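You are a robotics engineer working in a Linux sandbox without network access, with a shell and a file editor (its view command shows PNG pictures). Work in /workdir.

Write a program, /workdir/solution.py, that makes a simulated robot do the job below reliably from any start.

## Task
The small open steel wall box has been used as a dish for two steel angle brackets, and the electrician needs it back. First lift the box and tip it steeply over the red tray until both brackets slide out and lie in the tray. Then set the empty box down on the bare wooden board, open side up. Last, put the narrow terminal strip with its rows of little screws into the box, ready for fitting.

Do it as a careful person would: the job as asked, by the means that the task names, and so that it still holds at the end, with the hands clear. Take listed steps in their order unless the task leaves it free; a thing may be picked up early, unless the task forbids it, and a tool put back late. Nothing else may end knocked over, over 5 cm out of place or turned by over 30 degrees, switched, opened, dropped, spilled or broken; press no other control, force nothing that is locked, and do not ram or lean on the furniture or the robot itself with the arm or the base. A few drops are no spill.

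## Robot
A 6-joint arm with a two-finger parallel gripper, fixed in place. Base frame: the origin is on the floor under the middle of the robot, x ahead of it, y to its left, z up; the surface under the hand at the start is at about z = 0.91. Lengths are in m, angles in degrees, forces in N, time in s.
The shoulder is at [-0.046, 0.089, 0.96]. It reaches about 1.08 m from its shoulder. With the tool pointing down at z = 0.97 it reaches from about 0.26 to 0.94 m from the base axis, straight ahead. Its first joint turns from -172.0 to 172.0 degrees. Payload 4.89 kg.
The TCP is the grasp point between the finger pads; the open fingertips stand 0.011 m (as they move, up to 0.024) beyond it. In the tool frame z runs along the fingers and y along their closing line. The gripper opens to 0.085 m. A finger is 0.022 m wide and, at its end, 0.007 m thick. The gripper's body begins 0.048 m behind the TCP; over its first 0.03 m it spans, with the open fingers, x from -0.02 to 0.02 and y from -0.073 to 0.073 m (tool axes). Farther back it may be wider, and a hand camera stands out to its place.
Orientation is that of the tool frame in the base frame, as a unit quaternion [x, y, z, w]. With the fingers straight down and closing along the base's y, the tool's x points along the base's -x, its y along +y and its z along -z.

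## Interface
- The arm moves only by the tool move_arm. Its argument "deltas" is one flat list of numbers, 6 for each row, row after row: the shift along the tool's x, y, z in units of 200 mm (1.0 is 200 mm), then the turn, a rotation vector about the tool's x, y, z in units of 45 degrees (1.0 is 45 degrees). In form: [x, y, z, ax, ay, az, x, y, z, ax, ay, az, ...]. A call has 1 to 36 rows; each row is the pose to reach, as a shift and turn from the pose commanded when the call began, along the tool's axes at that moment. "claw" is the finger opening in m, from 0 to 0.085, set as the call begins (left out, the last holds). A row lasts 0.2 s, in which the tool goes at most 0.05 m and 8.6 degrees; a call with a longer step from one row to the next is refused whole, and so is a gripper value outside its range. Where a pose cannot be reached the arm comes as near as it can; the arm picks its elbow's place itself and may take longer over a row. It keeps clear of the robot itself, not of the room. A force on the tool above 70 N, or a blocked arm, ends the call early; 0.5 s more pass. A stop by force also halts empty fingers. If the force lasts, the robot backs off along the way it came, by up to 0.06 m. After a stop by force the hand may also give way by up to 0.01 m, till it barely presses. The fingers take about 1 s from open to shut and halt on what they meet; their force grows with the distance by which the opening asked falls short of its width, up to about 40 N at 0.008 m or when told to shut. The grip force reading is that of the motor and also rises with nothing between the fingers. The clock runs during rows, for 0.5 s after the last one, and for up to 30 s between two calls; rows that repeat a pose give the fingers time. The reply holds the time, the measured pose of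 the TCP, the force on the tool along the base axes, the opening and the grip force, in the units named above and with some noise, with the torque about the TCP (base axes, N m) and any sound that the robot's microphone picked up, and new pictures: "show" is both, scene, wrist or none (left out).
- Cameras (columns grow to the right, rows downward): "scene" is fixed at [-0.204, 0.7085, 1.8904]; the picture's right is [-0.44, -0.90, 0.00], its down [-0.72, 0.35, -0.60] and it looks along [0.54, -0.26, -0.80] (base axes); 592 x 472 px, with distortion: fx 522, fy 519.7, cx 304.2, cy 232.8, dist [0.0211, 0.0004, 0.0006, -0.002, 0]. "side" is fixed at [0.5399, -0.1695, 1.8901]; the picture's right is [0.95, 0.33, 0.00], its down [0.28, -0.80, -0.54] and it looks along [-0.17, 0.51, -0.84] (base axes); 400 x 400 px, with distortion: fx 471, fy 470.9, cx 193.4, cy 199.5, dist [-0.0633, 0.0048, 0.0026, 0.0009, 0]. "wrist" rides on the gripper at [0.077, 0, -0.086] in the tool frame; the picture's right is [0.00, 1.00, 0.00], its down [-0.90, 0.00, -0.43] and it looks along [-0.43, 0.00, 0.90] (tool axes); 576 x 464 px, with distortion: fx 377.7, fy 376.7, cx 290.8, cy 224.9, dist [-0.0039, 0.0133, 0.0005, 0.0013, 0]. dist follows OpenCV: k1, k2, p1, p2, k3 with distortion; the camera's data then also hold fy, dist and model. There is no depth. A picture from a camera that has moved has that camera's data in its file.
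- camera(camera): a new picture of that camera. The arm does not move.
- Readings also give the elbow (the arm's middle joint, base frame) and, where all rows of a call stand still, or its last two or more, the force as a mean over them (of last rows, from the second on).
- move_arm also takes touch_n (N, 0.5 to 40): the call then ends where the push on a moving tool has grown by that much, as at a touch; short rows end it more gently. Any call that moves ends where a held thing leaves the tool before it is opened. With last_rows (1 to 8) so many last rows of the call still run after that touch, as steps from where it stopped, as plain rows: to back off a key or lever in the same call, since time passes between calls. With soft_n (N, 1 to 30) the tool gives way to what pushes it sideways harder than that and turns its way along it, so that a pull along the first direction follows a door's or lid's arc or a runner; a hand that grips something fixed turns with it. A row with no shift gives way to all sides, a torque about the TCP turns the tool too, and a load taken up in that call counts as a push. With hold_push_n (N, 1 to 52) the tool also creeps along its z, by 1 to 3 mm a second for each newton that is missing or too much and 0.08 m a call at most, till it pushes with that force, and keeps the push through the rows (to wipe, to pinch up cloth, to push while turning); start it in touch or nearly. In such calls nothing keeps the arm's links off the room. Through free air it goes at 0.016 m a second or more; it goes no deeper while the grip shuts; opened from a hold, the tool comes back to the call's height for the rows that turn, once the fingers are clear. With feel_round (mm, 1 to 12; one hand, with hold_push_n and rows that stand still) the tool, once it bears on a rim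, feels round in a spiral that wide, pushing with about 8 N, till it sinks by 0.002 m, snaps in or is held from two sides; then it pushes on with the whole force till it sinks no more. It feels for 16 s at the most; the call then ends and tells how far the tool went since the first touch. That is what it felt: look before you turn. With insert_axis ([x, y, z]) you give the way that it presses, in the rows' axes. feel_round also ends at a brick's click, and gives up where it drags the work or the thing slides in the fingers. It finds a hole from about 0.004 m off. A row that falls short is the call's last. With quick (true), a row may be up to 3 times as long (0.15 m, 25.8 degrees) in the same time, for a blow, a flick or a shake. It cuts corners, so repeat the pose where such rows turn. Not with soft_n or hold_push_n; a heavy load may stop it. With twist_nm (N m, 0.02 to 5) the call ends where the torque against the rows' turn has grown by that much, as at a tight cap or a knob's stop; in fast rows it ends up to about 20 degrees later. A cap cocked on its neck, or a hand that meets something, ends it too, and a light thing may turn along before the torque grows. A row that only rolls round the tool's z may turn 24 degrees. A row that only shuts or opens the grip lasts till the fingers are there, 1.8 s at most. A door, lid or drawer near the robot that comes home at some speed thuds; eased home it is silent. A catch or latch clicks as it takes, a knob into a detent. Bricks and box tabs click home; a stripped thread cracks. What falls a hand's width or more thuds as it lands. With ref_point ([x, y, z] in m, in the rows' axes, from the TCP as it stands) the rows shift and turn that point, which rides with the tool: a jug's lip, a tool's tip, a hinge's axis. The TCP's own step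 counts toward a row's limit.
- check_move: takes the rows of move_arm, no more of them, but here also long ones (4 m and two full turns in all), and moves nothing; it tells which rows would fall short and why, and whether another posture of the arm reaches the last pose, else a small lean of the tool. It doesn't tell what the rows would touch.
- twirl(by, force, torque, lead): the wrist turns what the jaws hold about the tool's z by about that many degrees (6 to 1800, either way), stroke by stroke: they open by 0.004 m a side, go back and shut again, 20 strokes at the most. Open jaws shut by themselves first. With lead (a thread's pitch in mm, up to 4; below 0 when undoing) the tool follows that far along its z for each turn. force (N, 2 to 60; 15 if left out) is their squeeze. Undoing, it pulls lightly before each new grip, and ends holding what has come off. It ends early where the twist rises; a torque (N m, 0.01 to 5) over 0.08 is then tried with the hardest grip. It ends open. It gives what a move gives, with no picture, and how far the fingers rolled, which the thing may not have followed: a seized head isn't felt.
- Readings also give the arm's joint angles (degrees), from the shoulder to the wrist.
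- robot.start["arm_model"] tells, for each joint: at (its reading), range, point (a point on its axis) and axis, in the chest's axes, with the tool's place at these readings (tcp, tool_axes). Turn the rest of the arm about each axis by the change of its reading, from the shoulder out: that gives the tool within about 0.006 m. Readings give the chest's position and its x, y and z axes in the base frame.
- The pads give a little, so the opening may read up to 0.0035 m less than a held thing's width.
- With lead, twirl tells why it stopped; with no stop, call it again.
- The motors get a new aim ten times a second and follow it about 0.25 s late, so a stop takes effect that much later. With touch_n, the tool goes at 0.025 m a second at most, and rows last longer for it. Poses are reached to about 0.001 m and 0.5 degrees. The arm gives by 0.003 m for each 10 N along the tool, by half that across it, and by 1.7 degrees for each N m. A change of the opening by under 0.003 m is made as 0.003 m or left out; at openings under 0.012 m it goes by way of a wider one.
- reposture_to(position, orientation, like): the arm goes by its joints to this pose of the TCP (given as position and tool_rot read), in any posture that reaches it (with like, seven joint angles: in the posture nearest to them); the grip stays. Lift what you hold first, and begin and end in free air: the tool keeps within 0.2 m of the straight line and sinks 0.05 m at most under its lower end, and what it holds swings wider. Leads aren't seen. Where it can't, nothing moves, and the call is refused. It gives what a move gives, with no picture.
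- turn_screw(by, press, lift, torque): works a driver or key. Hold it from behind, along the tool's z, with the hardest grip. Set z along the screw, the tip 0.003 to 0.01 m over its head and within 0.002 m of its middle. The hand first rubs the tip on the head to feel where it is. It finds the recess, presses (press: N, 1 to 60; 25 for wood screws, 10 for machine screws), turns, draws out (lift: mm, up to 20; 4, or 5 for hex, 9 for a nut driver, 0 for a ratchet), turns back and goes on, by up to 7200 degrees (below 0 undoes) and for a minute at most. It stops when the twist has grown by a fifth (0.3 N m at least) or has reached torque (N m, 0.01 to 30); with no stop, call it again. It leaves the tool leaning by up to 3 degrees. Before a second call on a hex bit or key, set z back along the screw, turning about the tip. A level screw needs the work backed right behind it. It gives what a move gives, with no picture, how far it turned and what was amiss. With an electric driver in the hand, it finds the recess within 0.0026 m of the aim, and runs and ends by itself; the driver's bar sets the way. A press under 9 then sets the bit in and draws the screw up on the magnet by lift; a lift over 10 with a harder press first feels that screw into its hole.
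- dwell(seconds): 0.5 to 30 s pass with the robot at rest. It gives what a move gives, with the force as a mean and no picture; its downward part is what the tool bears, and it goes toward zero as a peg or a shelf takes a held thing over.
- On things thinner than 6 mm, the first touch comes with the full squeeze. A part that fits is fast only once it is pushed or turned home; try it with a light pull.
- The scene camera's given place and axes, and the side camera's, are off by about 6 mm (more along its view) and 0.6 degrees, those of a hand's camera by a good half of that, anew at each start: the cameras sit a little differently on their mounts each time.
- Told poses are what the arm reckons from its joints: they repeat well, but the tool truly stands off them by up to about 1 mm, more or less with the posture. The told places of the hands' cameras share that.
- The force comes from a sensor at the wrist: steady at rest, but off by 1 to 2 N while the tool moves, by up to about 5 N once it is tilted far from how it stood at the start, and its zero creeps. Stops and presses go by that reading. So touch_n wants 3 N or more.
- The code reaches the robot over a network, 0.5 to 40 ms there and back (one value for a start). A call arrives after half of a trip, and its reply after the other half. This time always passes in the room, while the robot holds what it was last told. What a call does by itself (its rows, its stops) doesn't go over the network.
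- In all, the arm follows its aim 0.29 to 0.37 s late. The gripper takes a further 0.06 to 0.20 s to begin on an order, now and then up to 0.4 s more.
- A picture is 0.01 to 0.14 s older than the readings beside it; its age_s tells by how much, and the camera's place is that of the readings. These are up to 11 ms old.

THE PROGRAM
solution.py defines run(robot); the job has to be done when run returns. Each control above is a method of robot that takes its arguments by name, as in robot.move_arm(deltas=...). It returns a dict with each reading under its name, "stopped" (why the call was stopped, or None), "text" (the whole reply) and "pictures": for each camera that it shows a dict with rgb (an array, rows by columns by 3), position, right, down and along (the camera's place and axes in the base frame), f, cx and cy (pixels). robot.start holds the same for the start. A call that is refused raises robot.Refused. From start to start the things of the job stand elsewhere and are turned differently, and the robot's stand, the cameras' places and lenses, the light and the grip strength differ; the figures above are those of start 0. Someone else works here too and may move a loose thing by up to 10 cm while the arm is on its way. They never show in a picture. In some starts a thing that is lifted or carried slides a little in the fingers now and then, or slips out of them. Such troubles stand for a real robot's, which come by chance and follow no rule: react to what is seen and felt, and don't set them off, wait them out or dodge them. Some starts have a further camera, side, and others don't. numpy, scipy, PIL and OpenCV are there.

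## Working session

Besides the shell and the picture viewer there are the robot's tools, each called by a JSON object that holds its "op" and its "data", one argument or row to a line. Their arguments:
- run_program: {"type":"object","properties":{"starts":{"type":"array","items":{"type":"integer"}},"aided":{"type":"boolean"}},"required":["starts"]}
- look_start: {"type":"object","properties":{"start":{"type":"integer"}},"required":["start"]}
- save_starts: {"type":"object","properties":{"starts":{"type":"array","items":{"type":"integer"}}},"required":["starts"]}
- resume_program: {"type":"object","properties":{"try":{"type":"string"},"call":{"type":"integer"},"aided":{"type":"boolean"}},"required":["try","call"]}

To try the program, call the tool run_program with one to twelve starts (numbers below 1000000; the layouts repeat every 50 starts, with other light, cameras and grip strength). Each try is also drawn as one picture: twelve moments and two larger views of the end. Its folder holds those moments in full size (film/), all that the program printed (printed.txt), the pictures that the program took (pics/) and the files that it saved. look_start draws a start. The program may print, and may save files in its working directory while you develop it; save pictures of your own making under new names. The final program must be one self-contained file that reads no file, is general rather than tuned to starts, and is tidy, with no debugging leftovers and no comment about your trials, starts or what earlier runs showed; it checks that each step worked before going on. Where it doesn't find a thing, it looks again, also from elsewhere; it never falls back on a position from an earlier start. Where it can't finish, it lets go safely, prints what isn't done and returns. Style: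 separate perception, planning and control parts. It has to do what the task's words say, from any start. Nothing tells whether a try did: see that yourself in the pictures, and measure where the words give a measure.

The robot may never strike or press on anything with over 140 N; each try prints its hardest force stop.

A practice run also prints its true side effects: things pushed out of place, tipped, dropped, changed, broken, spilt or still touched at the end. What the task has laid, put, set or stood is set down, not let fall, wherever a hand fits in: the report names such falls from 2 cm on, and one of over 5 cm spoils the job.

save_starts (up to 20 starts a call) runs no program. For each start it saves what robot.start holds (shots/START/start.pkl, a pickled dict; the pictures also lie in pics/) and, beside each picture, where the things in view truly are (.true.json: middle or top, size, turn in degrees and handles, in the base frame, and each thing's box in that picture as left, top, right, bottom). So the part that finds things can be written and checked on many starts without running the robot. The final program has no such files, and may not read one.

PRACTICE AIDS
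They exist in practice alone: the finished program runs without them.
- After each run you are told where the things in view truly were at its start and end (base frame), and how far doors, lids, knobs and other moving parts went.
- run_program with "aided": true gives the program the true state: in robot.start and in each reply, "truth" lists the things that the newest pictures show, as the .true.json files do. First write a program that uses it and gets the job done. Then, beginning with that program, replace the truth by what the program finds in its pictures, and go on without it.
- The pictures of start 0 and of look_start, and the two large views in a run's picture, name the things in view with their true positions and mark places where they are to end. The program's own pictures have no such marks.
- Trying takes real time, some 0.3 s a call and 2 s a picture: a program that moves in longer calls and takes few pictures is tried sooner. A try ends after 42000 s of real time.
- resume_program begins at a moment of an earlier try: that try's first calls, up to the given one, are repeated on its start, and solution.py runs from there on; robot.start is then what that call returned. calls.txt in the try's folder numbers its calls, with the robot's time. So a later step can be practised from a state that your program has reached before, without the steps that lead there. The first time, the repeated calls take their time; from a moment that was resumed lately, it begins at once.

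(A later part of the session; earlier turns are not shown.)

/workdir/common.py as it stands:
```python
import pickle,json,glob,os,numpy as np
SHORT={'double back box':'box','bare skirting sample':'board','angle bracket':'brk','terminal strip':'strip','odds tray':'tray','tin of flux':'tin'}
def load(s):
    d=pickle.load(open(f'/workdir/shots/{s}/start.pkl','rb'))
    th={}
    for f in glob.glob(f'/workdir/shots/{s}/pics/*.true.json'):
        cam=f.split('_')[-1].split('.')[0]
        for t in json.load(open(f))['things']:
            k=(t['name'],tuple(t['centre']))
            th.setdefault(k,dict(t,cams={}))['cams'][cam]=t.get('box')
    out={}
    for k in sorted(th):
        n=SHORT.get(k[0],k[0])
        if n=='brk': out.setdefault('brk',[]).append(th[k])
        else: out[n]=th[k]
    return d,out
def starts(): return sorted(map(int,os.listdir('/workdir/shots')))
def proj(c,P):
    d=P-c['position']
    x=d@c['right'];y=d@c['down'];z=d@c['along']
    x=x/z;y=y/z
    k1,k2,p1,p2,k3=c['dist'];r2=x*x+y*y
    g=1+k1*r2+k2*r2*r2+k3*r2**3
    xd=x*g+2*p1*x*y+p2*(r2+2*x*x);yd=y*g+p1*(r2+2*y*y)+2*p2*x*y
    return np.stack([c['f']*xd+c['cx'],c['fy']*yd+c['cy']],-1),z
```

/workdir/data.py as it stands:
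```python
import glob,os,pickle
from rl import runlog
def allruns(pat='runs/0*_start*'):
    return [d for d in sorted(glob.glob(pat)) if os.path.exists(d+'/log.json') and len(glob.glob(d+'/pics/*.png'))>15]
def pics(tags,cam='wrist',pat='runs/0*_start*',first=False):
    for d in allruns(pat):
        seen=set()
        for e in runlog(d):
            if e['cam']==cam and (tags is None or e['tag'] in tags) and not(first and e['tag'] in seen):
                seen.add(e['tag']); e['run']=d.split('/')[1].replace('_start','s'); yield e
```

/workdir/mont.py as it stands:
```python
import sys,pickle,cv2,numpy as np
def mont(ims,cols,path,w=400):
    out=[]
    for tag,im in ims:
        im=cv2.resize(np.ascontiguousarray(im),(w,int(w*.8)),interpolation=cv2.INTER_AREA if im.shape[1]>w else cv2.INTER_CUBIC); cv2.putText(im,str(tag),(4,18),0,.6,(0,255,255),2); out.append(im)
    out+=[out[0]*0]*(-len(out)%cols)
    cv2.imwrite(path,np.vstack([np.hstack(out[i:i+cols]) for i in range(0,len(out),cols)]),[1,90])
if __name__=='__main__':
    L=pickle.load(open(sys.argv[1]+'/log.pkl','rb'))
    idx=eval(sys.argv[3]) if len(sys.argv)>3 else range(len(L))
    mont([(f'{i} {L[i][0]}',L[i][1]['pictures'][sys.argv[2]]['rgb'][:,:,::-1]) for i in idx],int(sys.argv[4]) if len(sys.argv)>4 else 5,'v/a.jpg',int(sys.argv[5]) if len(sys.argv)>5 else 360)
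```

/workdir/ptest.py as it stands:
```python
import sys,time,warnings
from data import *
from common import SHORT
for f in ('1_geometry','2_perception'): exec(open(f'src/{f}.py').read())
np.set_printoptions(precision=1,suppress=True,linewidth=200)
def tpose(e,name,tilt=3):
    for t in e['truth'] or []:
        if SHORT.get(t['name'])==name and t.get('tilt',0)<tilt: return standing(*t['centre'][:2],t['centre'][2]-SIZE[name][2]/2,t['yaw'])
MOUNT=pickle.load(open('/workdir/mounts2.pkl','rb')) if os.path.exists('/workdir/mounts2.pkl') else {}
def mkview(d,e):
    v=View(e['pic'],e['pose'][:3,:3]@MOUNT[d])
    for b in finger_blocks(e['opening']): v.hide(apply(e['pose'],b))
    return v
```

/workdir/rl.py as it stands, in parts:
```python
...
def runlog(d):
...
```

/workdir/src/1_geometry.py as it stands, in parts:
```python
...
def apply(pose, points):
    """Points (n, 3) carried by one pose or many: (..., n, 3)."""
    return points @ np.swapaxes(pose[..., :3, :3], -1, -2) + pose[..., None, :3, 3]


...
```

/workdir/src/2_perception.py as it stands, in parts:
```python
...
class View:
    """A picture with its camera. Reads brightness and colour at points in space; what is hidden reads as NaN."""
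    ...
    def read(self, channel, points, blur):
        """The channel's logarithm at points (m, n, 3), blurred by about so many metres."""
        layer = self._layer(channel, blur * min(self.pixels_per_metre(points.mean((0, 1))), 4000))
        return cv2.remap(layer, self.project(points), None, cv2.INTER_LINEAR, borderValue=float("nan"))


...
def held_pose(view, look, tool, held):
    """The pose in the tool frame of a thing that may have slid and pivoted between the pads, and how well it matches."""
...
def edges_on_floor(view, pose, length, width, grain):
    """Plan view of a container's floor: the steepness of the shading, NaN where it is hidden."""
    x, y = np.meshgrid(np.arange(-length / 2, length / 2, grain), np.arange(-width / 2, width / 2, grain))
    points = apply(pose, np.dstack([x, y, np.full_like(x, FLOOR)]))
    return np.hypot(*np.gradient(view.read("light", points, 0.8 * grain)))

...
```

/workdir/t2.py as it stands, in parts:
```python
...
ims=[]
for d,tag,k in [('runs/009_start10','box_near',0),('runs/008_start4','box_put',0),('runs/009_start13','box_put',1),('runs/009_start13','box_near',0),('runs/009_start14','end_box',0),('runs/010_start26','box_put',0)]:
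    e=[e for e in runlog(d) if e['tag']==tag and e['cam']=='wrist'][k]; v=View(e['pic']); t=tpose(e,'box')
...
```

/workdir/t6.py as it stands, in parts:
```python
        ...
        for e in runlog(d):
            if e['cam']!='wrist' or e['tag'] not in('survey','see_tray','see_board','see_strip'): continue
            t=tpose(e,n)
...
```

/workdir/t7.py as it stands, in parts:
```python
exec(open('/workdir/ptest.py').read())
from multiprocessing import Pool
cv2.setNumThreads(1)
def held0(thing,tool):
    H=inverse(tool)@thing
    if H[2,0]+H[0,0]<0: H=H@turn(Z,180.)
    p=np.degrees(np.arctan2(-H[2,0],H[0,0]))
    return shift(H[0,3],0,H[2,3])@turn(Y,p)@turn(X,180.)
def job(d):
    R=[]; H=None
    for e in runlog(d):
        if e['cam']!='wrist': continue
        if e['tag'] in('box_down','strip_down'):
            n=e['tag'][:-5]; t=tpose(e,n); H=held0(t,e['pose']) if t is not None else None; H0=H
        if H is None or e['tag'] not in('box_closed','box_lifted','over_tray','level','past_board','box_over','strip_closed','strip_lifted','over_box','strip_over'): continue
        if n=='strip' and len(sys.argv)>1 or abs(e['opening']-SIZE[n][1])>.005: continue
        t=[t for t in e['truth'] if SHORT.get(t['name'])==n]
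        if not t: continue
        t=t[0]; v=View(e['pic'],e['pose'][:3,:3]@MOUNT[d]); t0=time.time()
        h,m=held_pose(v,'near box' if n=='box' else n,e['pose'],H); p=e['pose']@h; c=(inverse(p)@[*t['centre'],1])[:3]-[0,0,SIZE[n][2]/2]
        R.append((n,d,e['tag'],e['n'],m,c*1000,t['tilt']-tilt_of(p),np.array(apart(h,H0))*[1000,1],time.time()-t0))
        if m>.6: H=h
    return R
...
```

View /workdir/v/a.jpg

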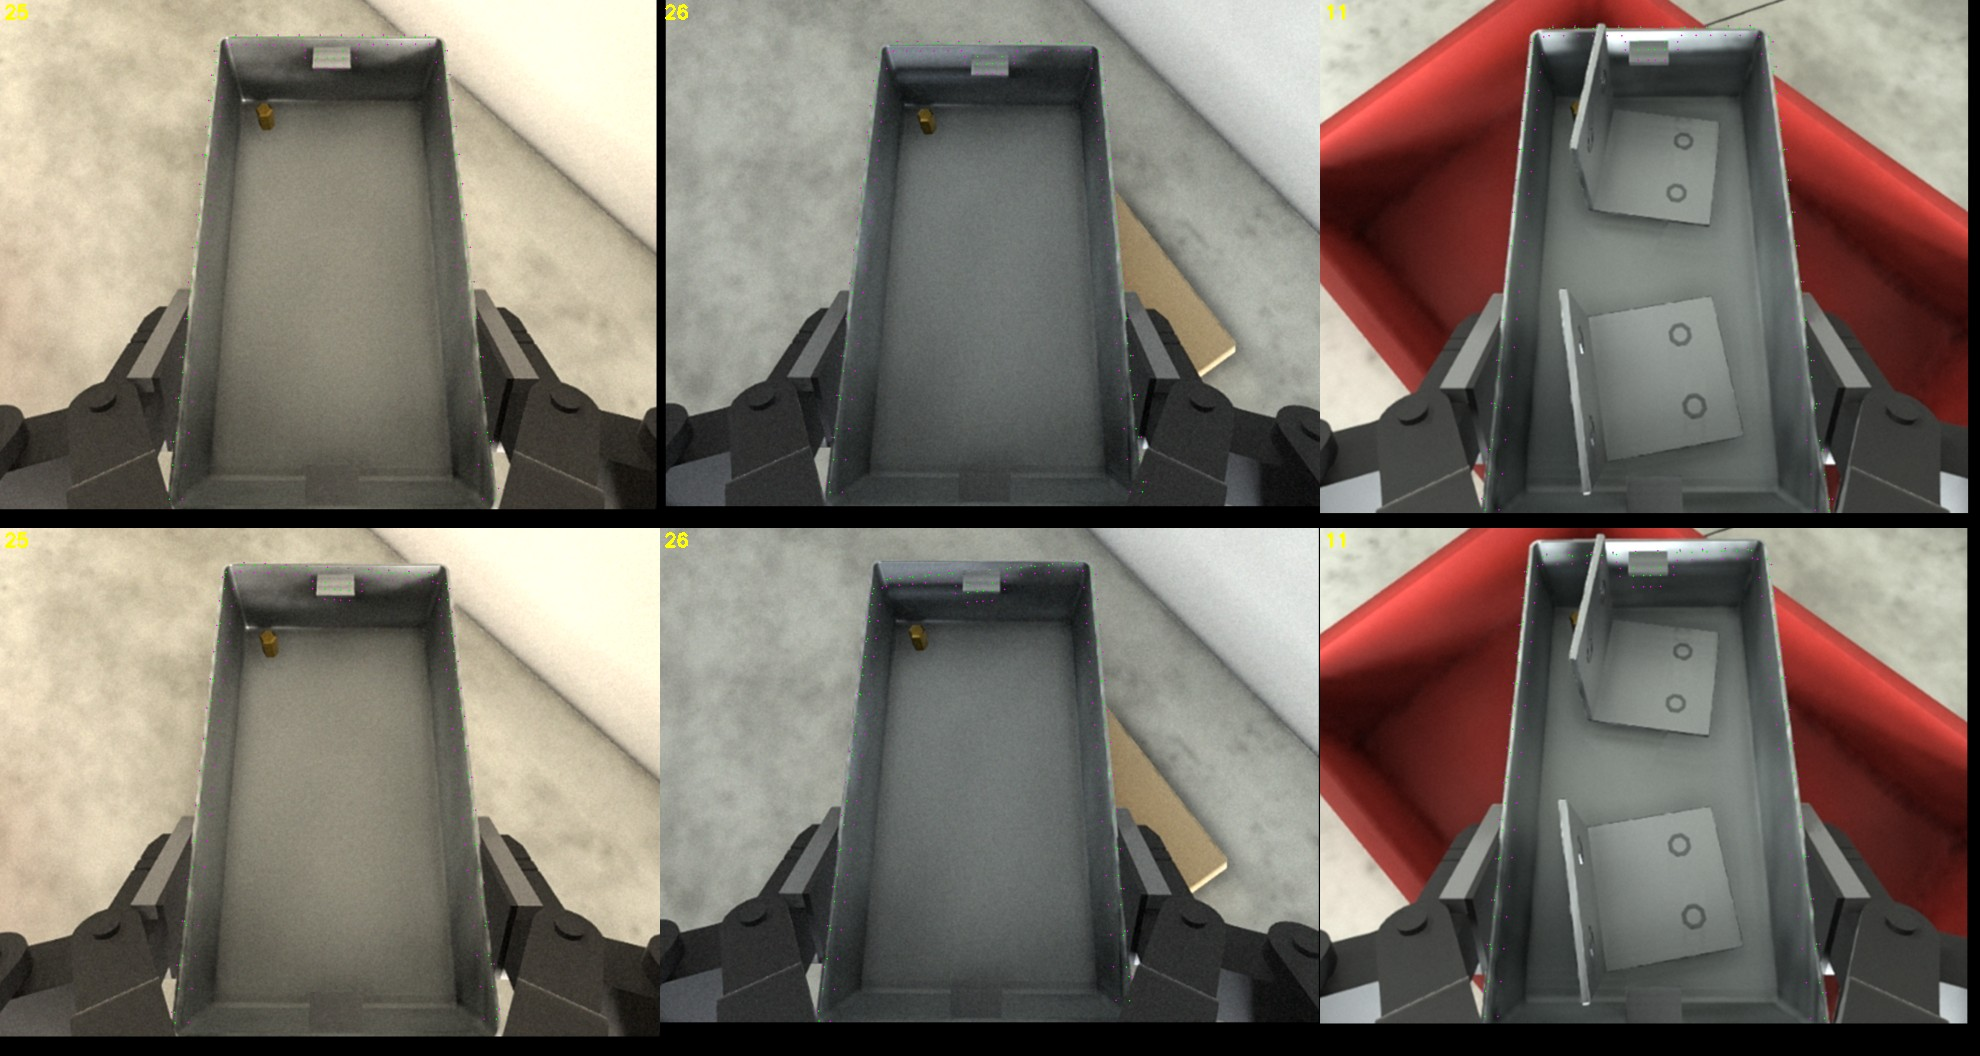

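```bash
cd /workdir && cat > t9.py <<'E'
exec(open('/workdir/ptest.py').read())
from mont import mont
exec(open('t7.py').read().split('def job')[0].split('cv2.setNumThreads(1)')[1])
import collections
S=collections.defaultdict(list); ims=[]
for d in allruns():
    for e in runlog(d):
        if e['cam']!='wrist': continue
        tag=e['tag']
        if tag in('box_far','box_near','box_put','box_down'):
            t=tpose(e,'box')
            if t is None: continue
            full=sum('brack' in x['name'] and np.linalg.norm(np.array(x['centre'])[:2]-t[:2,3])<.06 for x in e['truth'])
            v=mkview(d,e); g=edges_on_floor(v,t,.1,.04,.0015); S[tag,full].append((np.nanmean(g>.04),np.nanmean(g>.06),np.nanmean(g>.08),np.isfinite(g).mean()))
            if tag=='box_down': H=held0(t,e['pose'])
        if tag in('over_tray','level') and abs(e['opening']-.072)<.005:
            v=View(e['pic'],e['pose'][:3,:3]@MOUNT[d]); H,m=held_pose(v,'near box',e['pose'],H); g=edges_on_floor(v,e['pose']@H,.1,.04,.0015)
            S[tag,0].append((np.nanmean(g>.04),np.nanmean(g>.06),np.nanmean(g>.08),np.isfinite(g).mean()))
        if tag in('end_tray','see_tray'):
            t=tpose(e,'tray'); v=mkview(d,e)
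            x,y=np.meshgrid(np.arange(-.125,.125,.0015),np.arange(-.085,.085,.0015)); P=apply(t,np.dstack([x,y,0*x+.003]))
            g=[np.hypot(*np.gradient(v.read(c,P,.0012))) for c in('light','red')]
            im=np.nan_to_num(np.dstack([g[0]*3000,g[1]*3000,np.exp(v.read('light',P,.0005))])).clip(0,255).astype(np.uint8)
            if tag=='end_tray' or len(ims)<4: ims.append((d[-2:],im))
for k in sorted(S): print(k,len(S[k]),'min',np.min(S[k],0).round(3).tolist(),'max',np.max(S[k],0).round(3).tolist())
mont(ims,6,'v/a.jpg',320)
E
EW=1 GR=.001 python t9.py
```

```text
Traceback (most recent call last):
  File "/workdir/t9.py", line 17, in <module>
    v=View(e['pic'],e['pose'][:3,:3]@MOUNT[d]); H,m=held_pose(v,'near box',e['pose'],H); g=edges_on_floor(v,e['pose']@H,.1,.04,.0015)
                                                                                     ^
NameError: name 'H' is not defined
```

View /workdir/v/a.jpg

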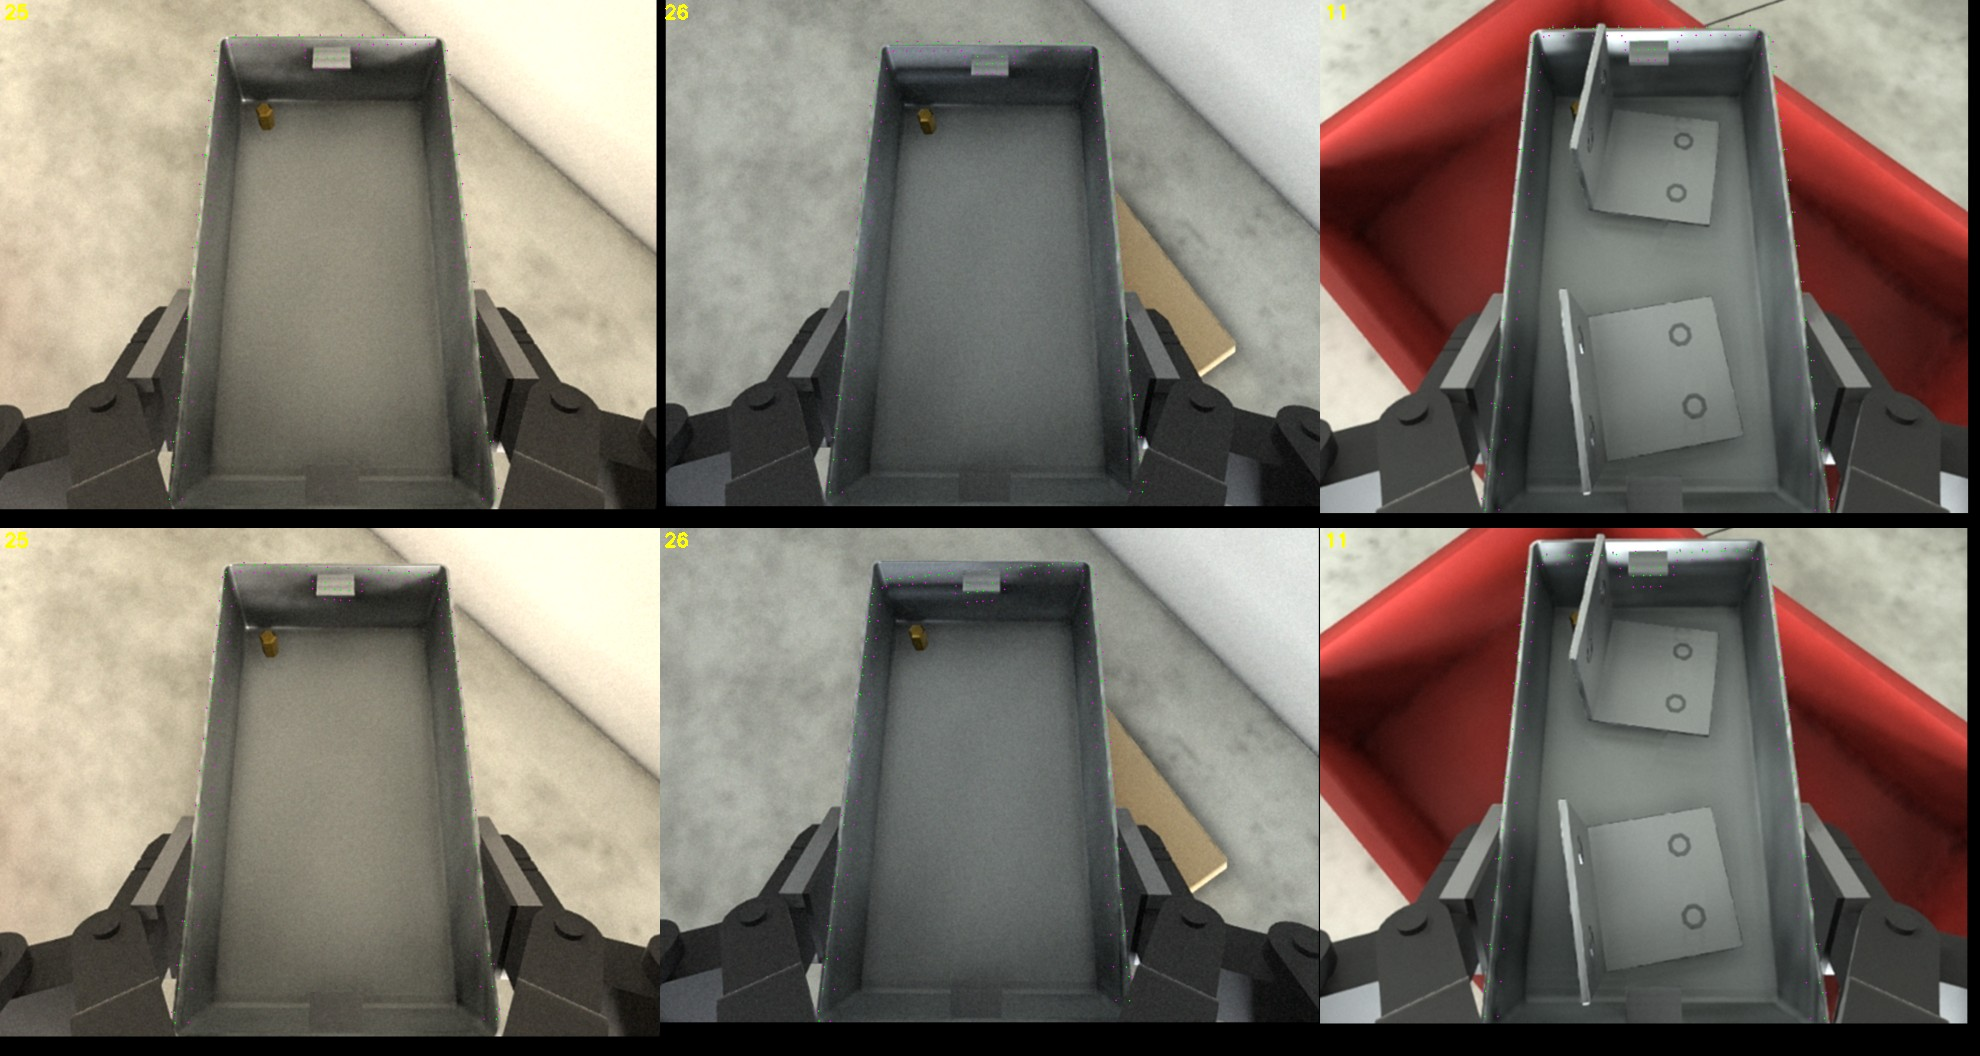

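```bash
cd /workdir && python - <<'E'
s=open('t9.py').read()
s=s.replace("            if tag=='box_down': H=held0(t,e['pose'])\n","        if tag=='box_closed': H=held0(tpose(e,'box',20),e['pose'])\n").replace("for d in allruns():","for d in allruns()[1:]:").replace("t=tpose(e,'tray'); v","t=tpose(e,'tray')\n            if t is None: continue\n            v")
open('t9.py','w').write(s)
E
EW=1 GR=.001 python t9.py
```

```text
('box_down', np.int64(2)) 15 min [0.212, 0.081, 0.033, 0.925] max [0.364, 0.199, 0.14, 1.0]
('box_far', np.int64(2)) 30 min [0.279, 0.175, 0.118, 1.0] max [0.472, 0.352, 0.244, 1.0]
('box_near', np.int64(2)) 36 min [0.237, 0.142, 0.116, 1.0] max [0.497, 0.37, 0.275, 1.0]
('box_put', np.int64(0)) 25 min [0.0, 0.0, 0.0, 1.0] max [0.006, 0.002, 0.001, 1.0]
('box_put', np.int64(2)) 2 min [0.365, 0.226, 0.149, 1.0] max [0.393, 0.254, 0.156, 1.0]
('level', 0) 25 min [0.0, 0.0, 0.0, 0.97] max [0.018, 0.0, 0.0, 1.0]
('over_tray', 0) 25 min [0.216, 0.127, 0.077, 0.925] max [0.4, 0.261, 0.155, 1.0]
```

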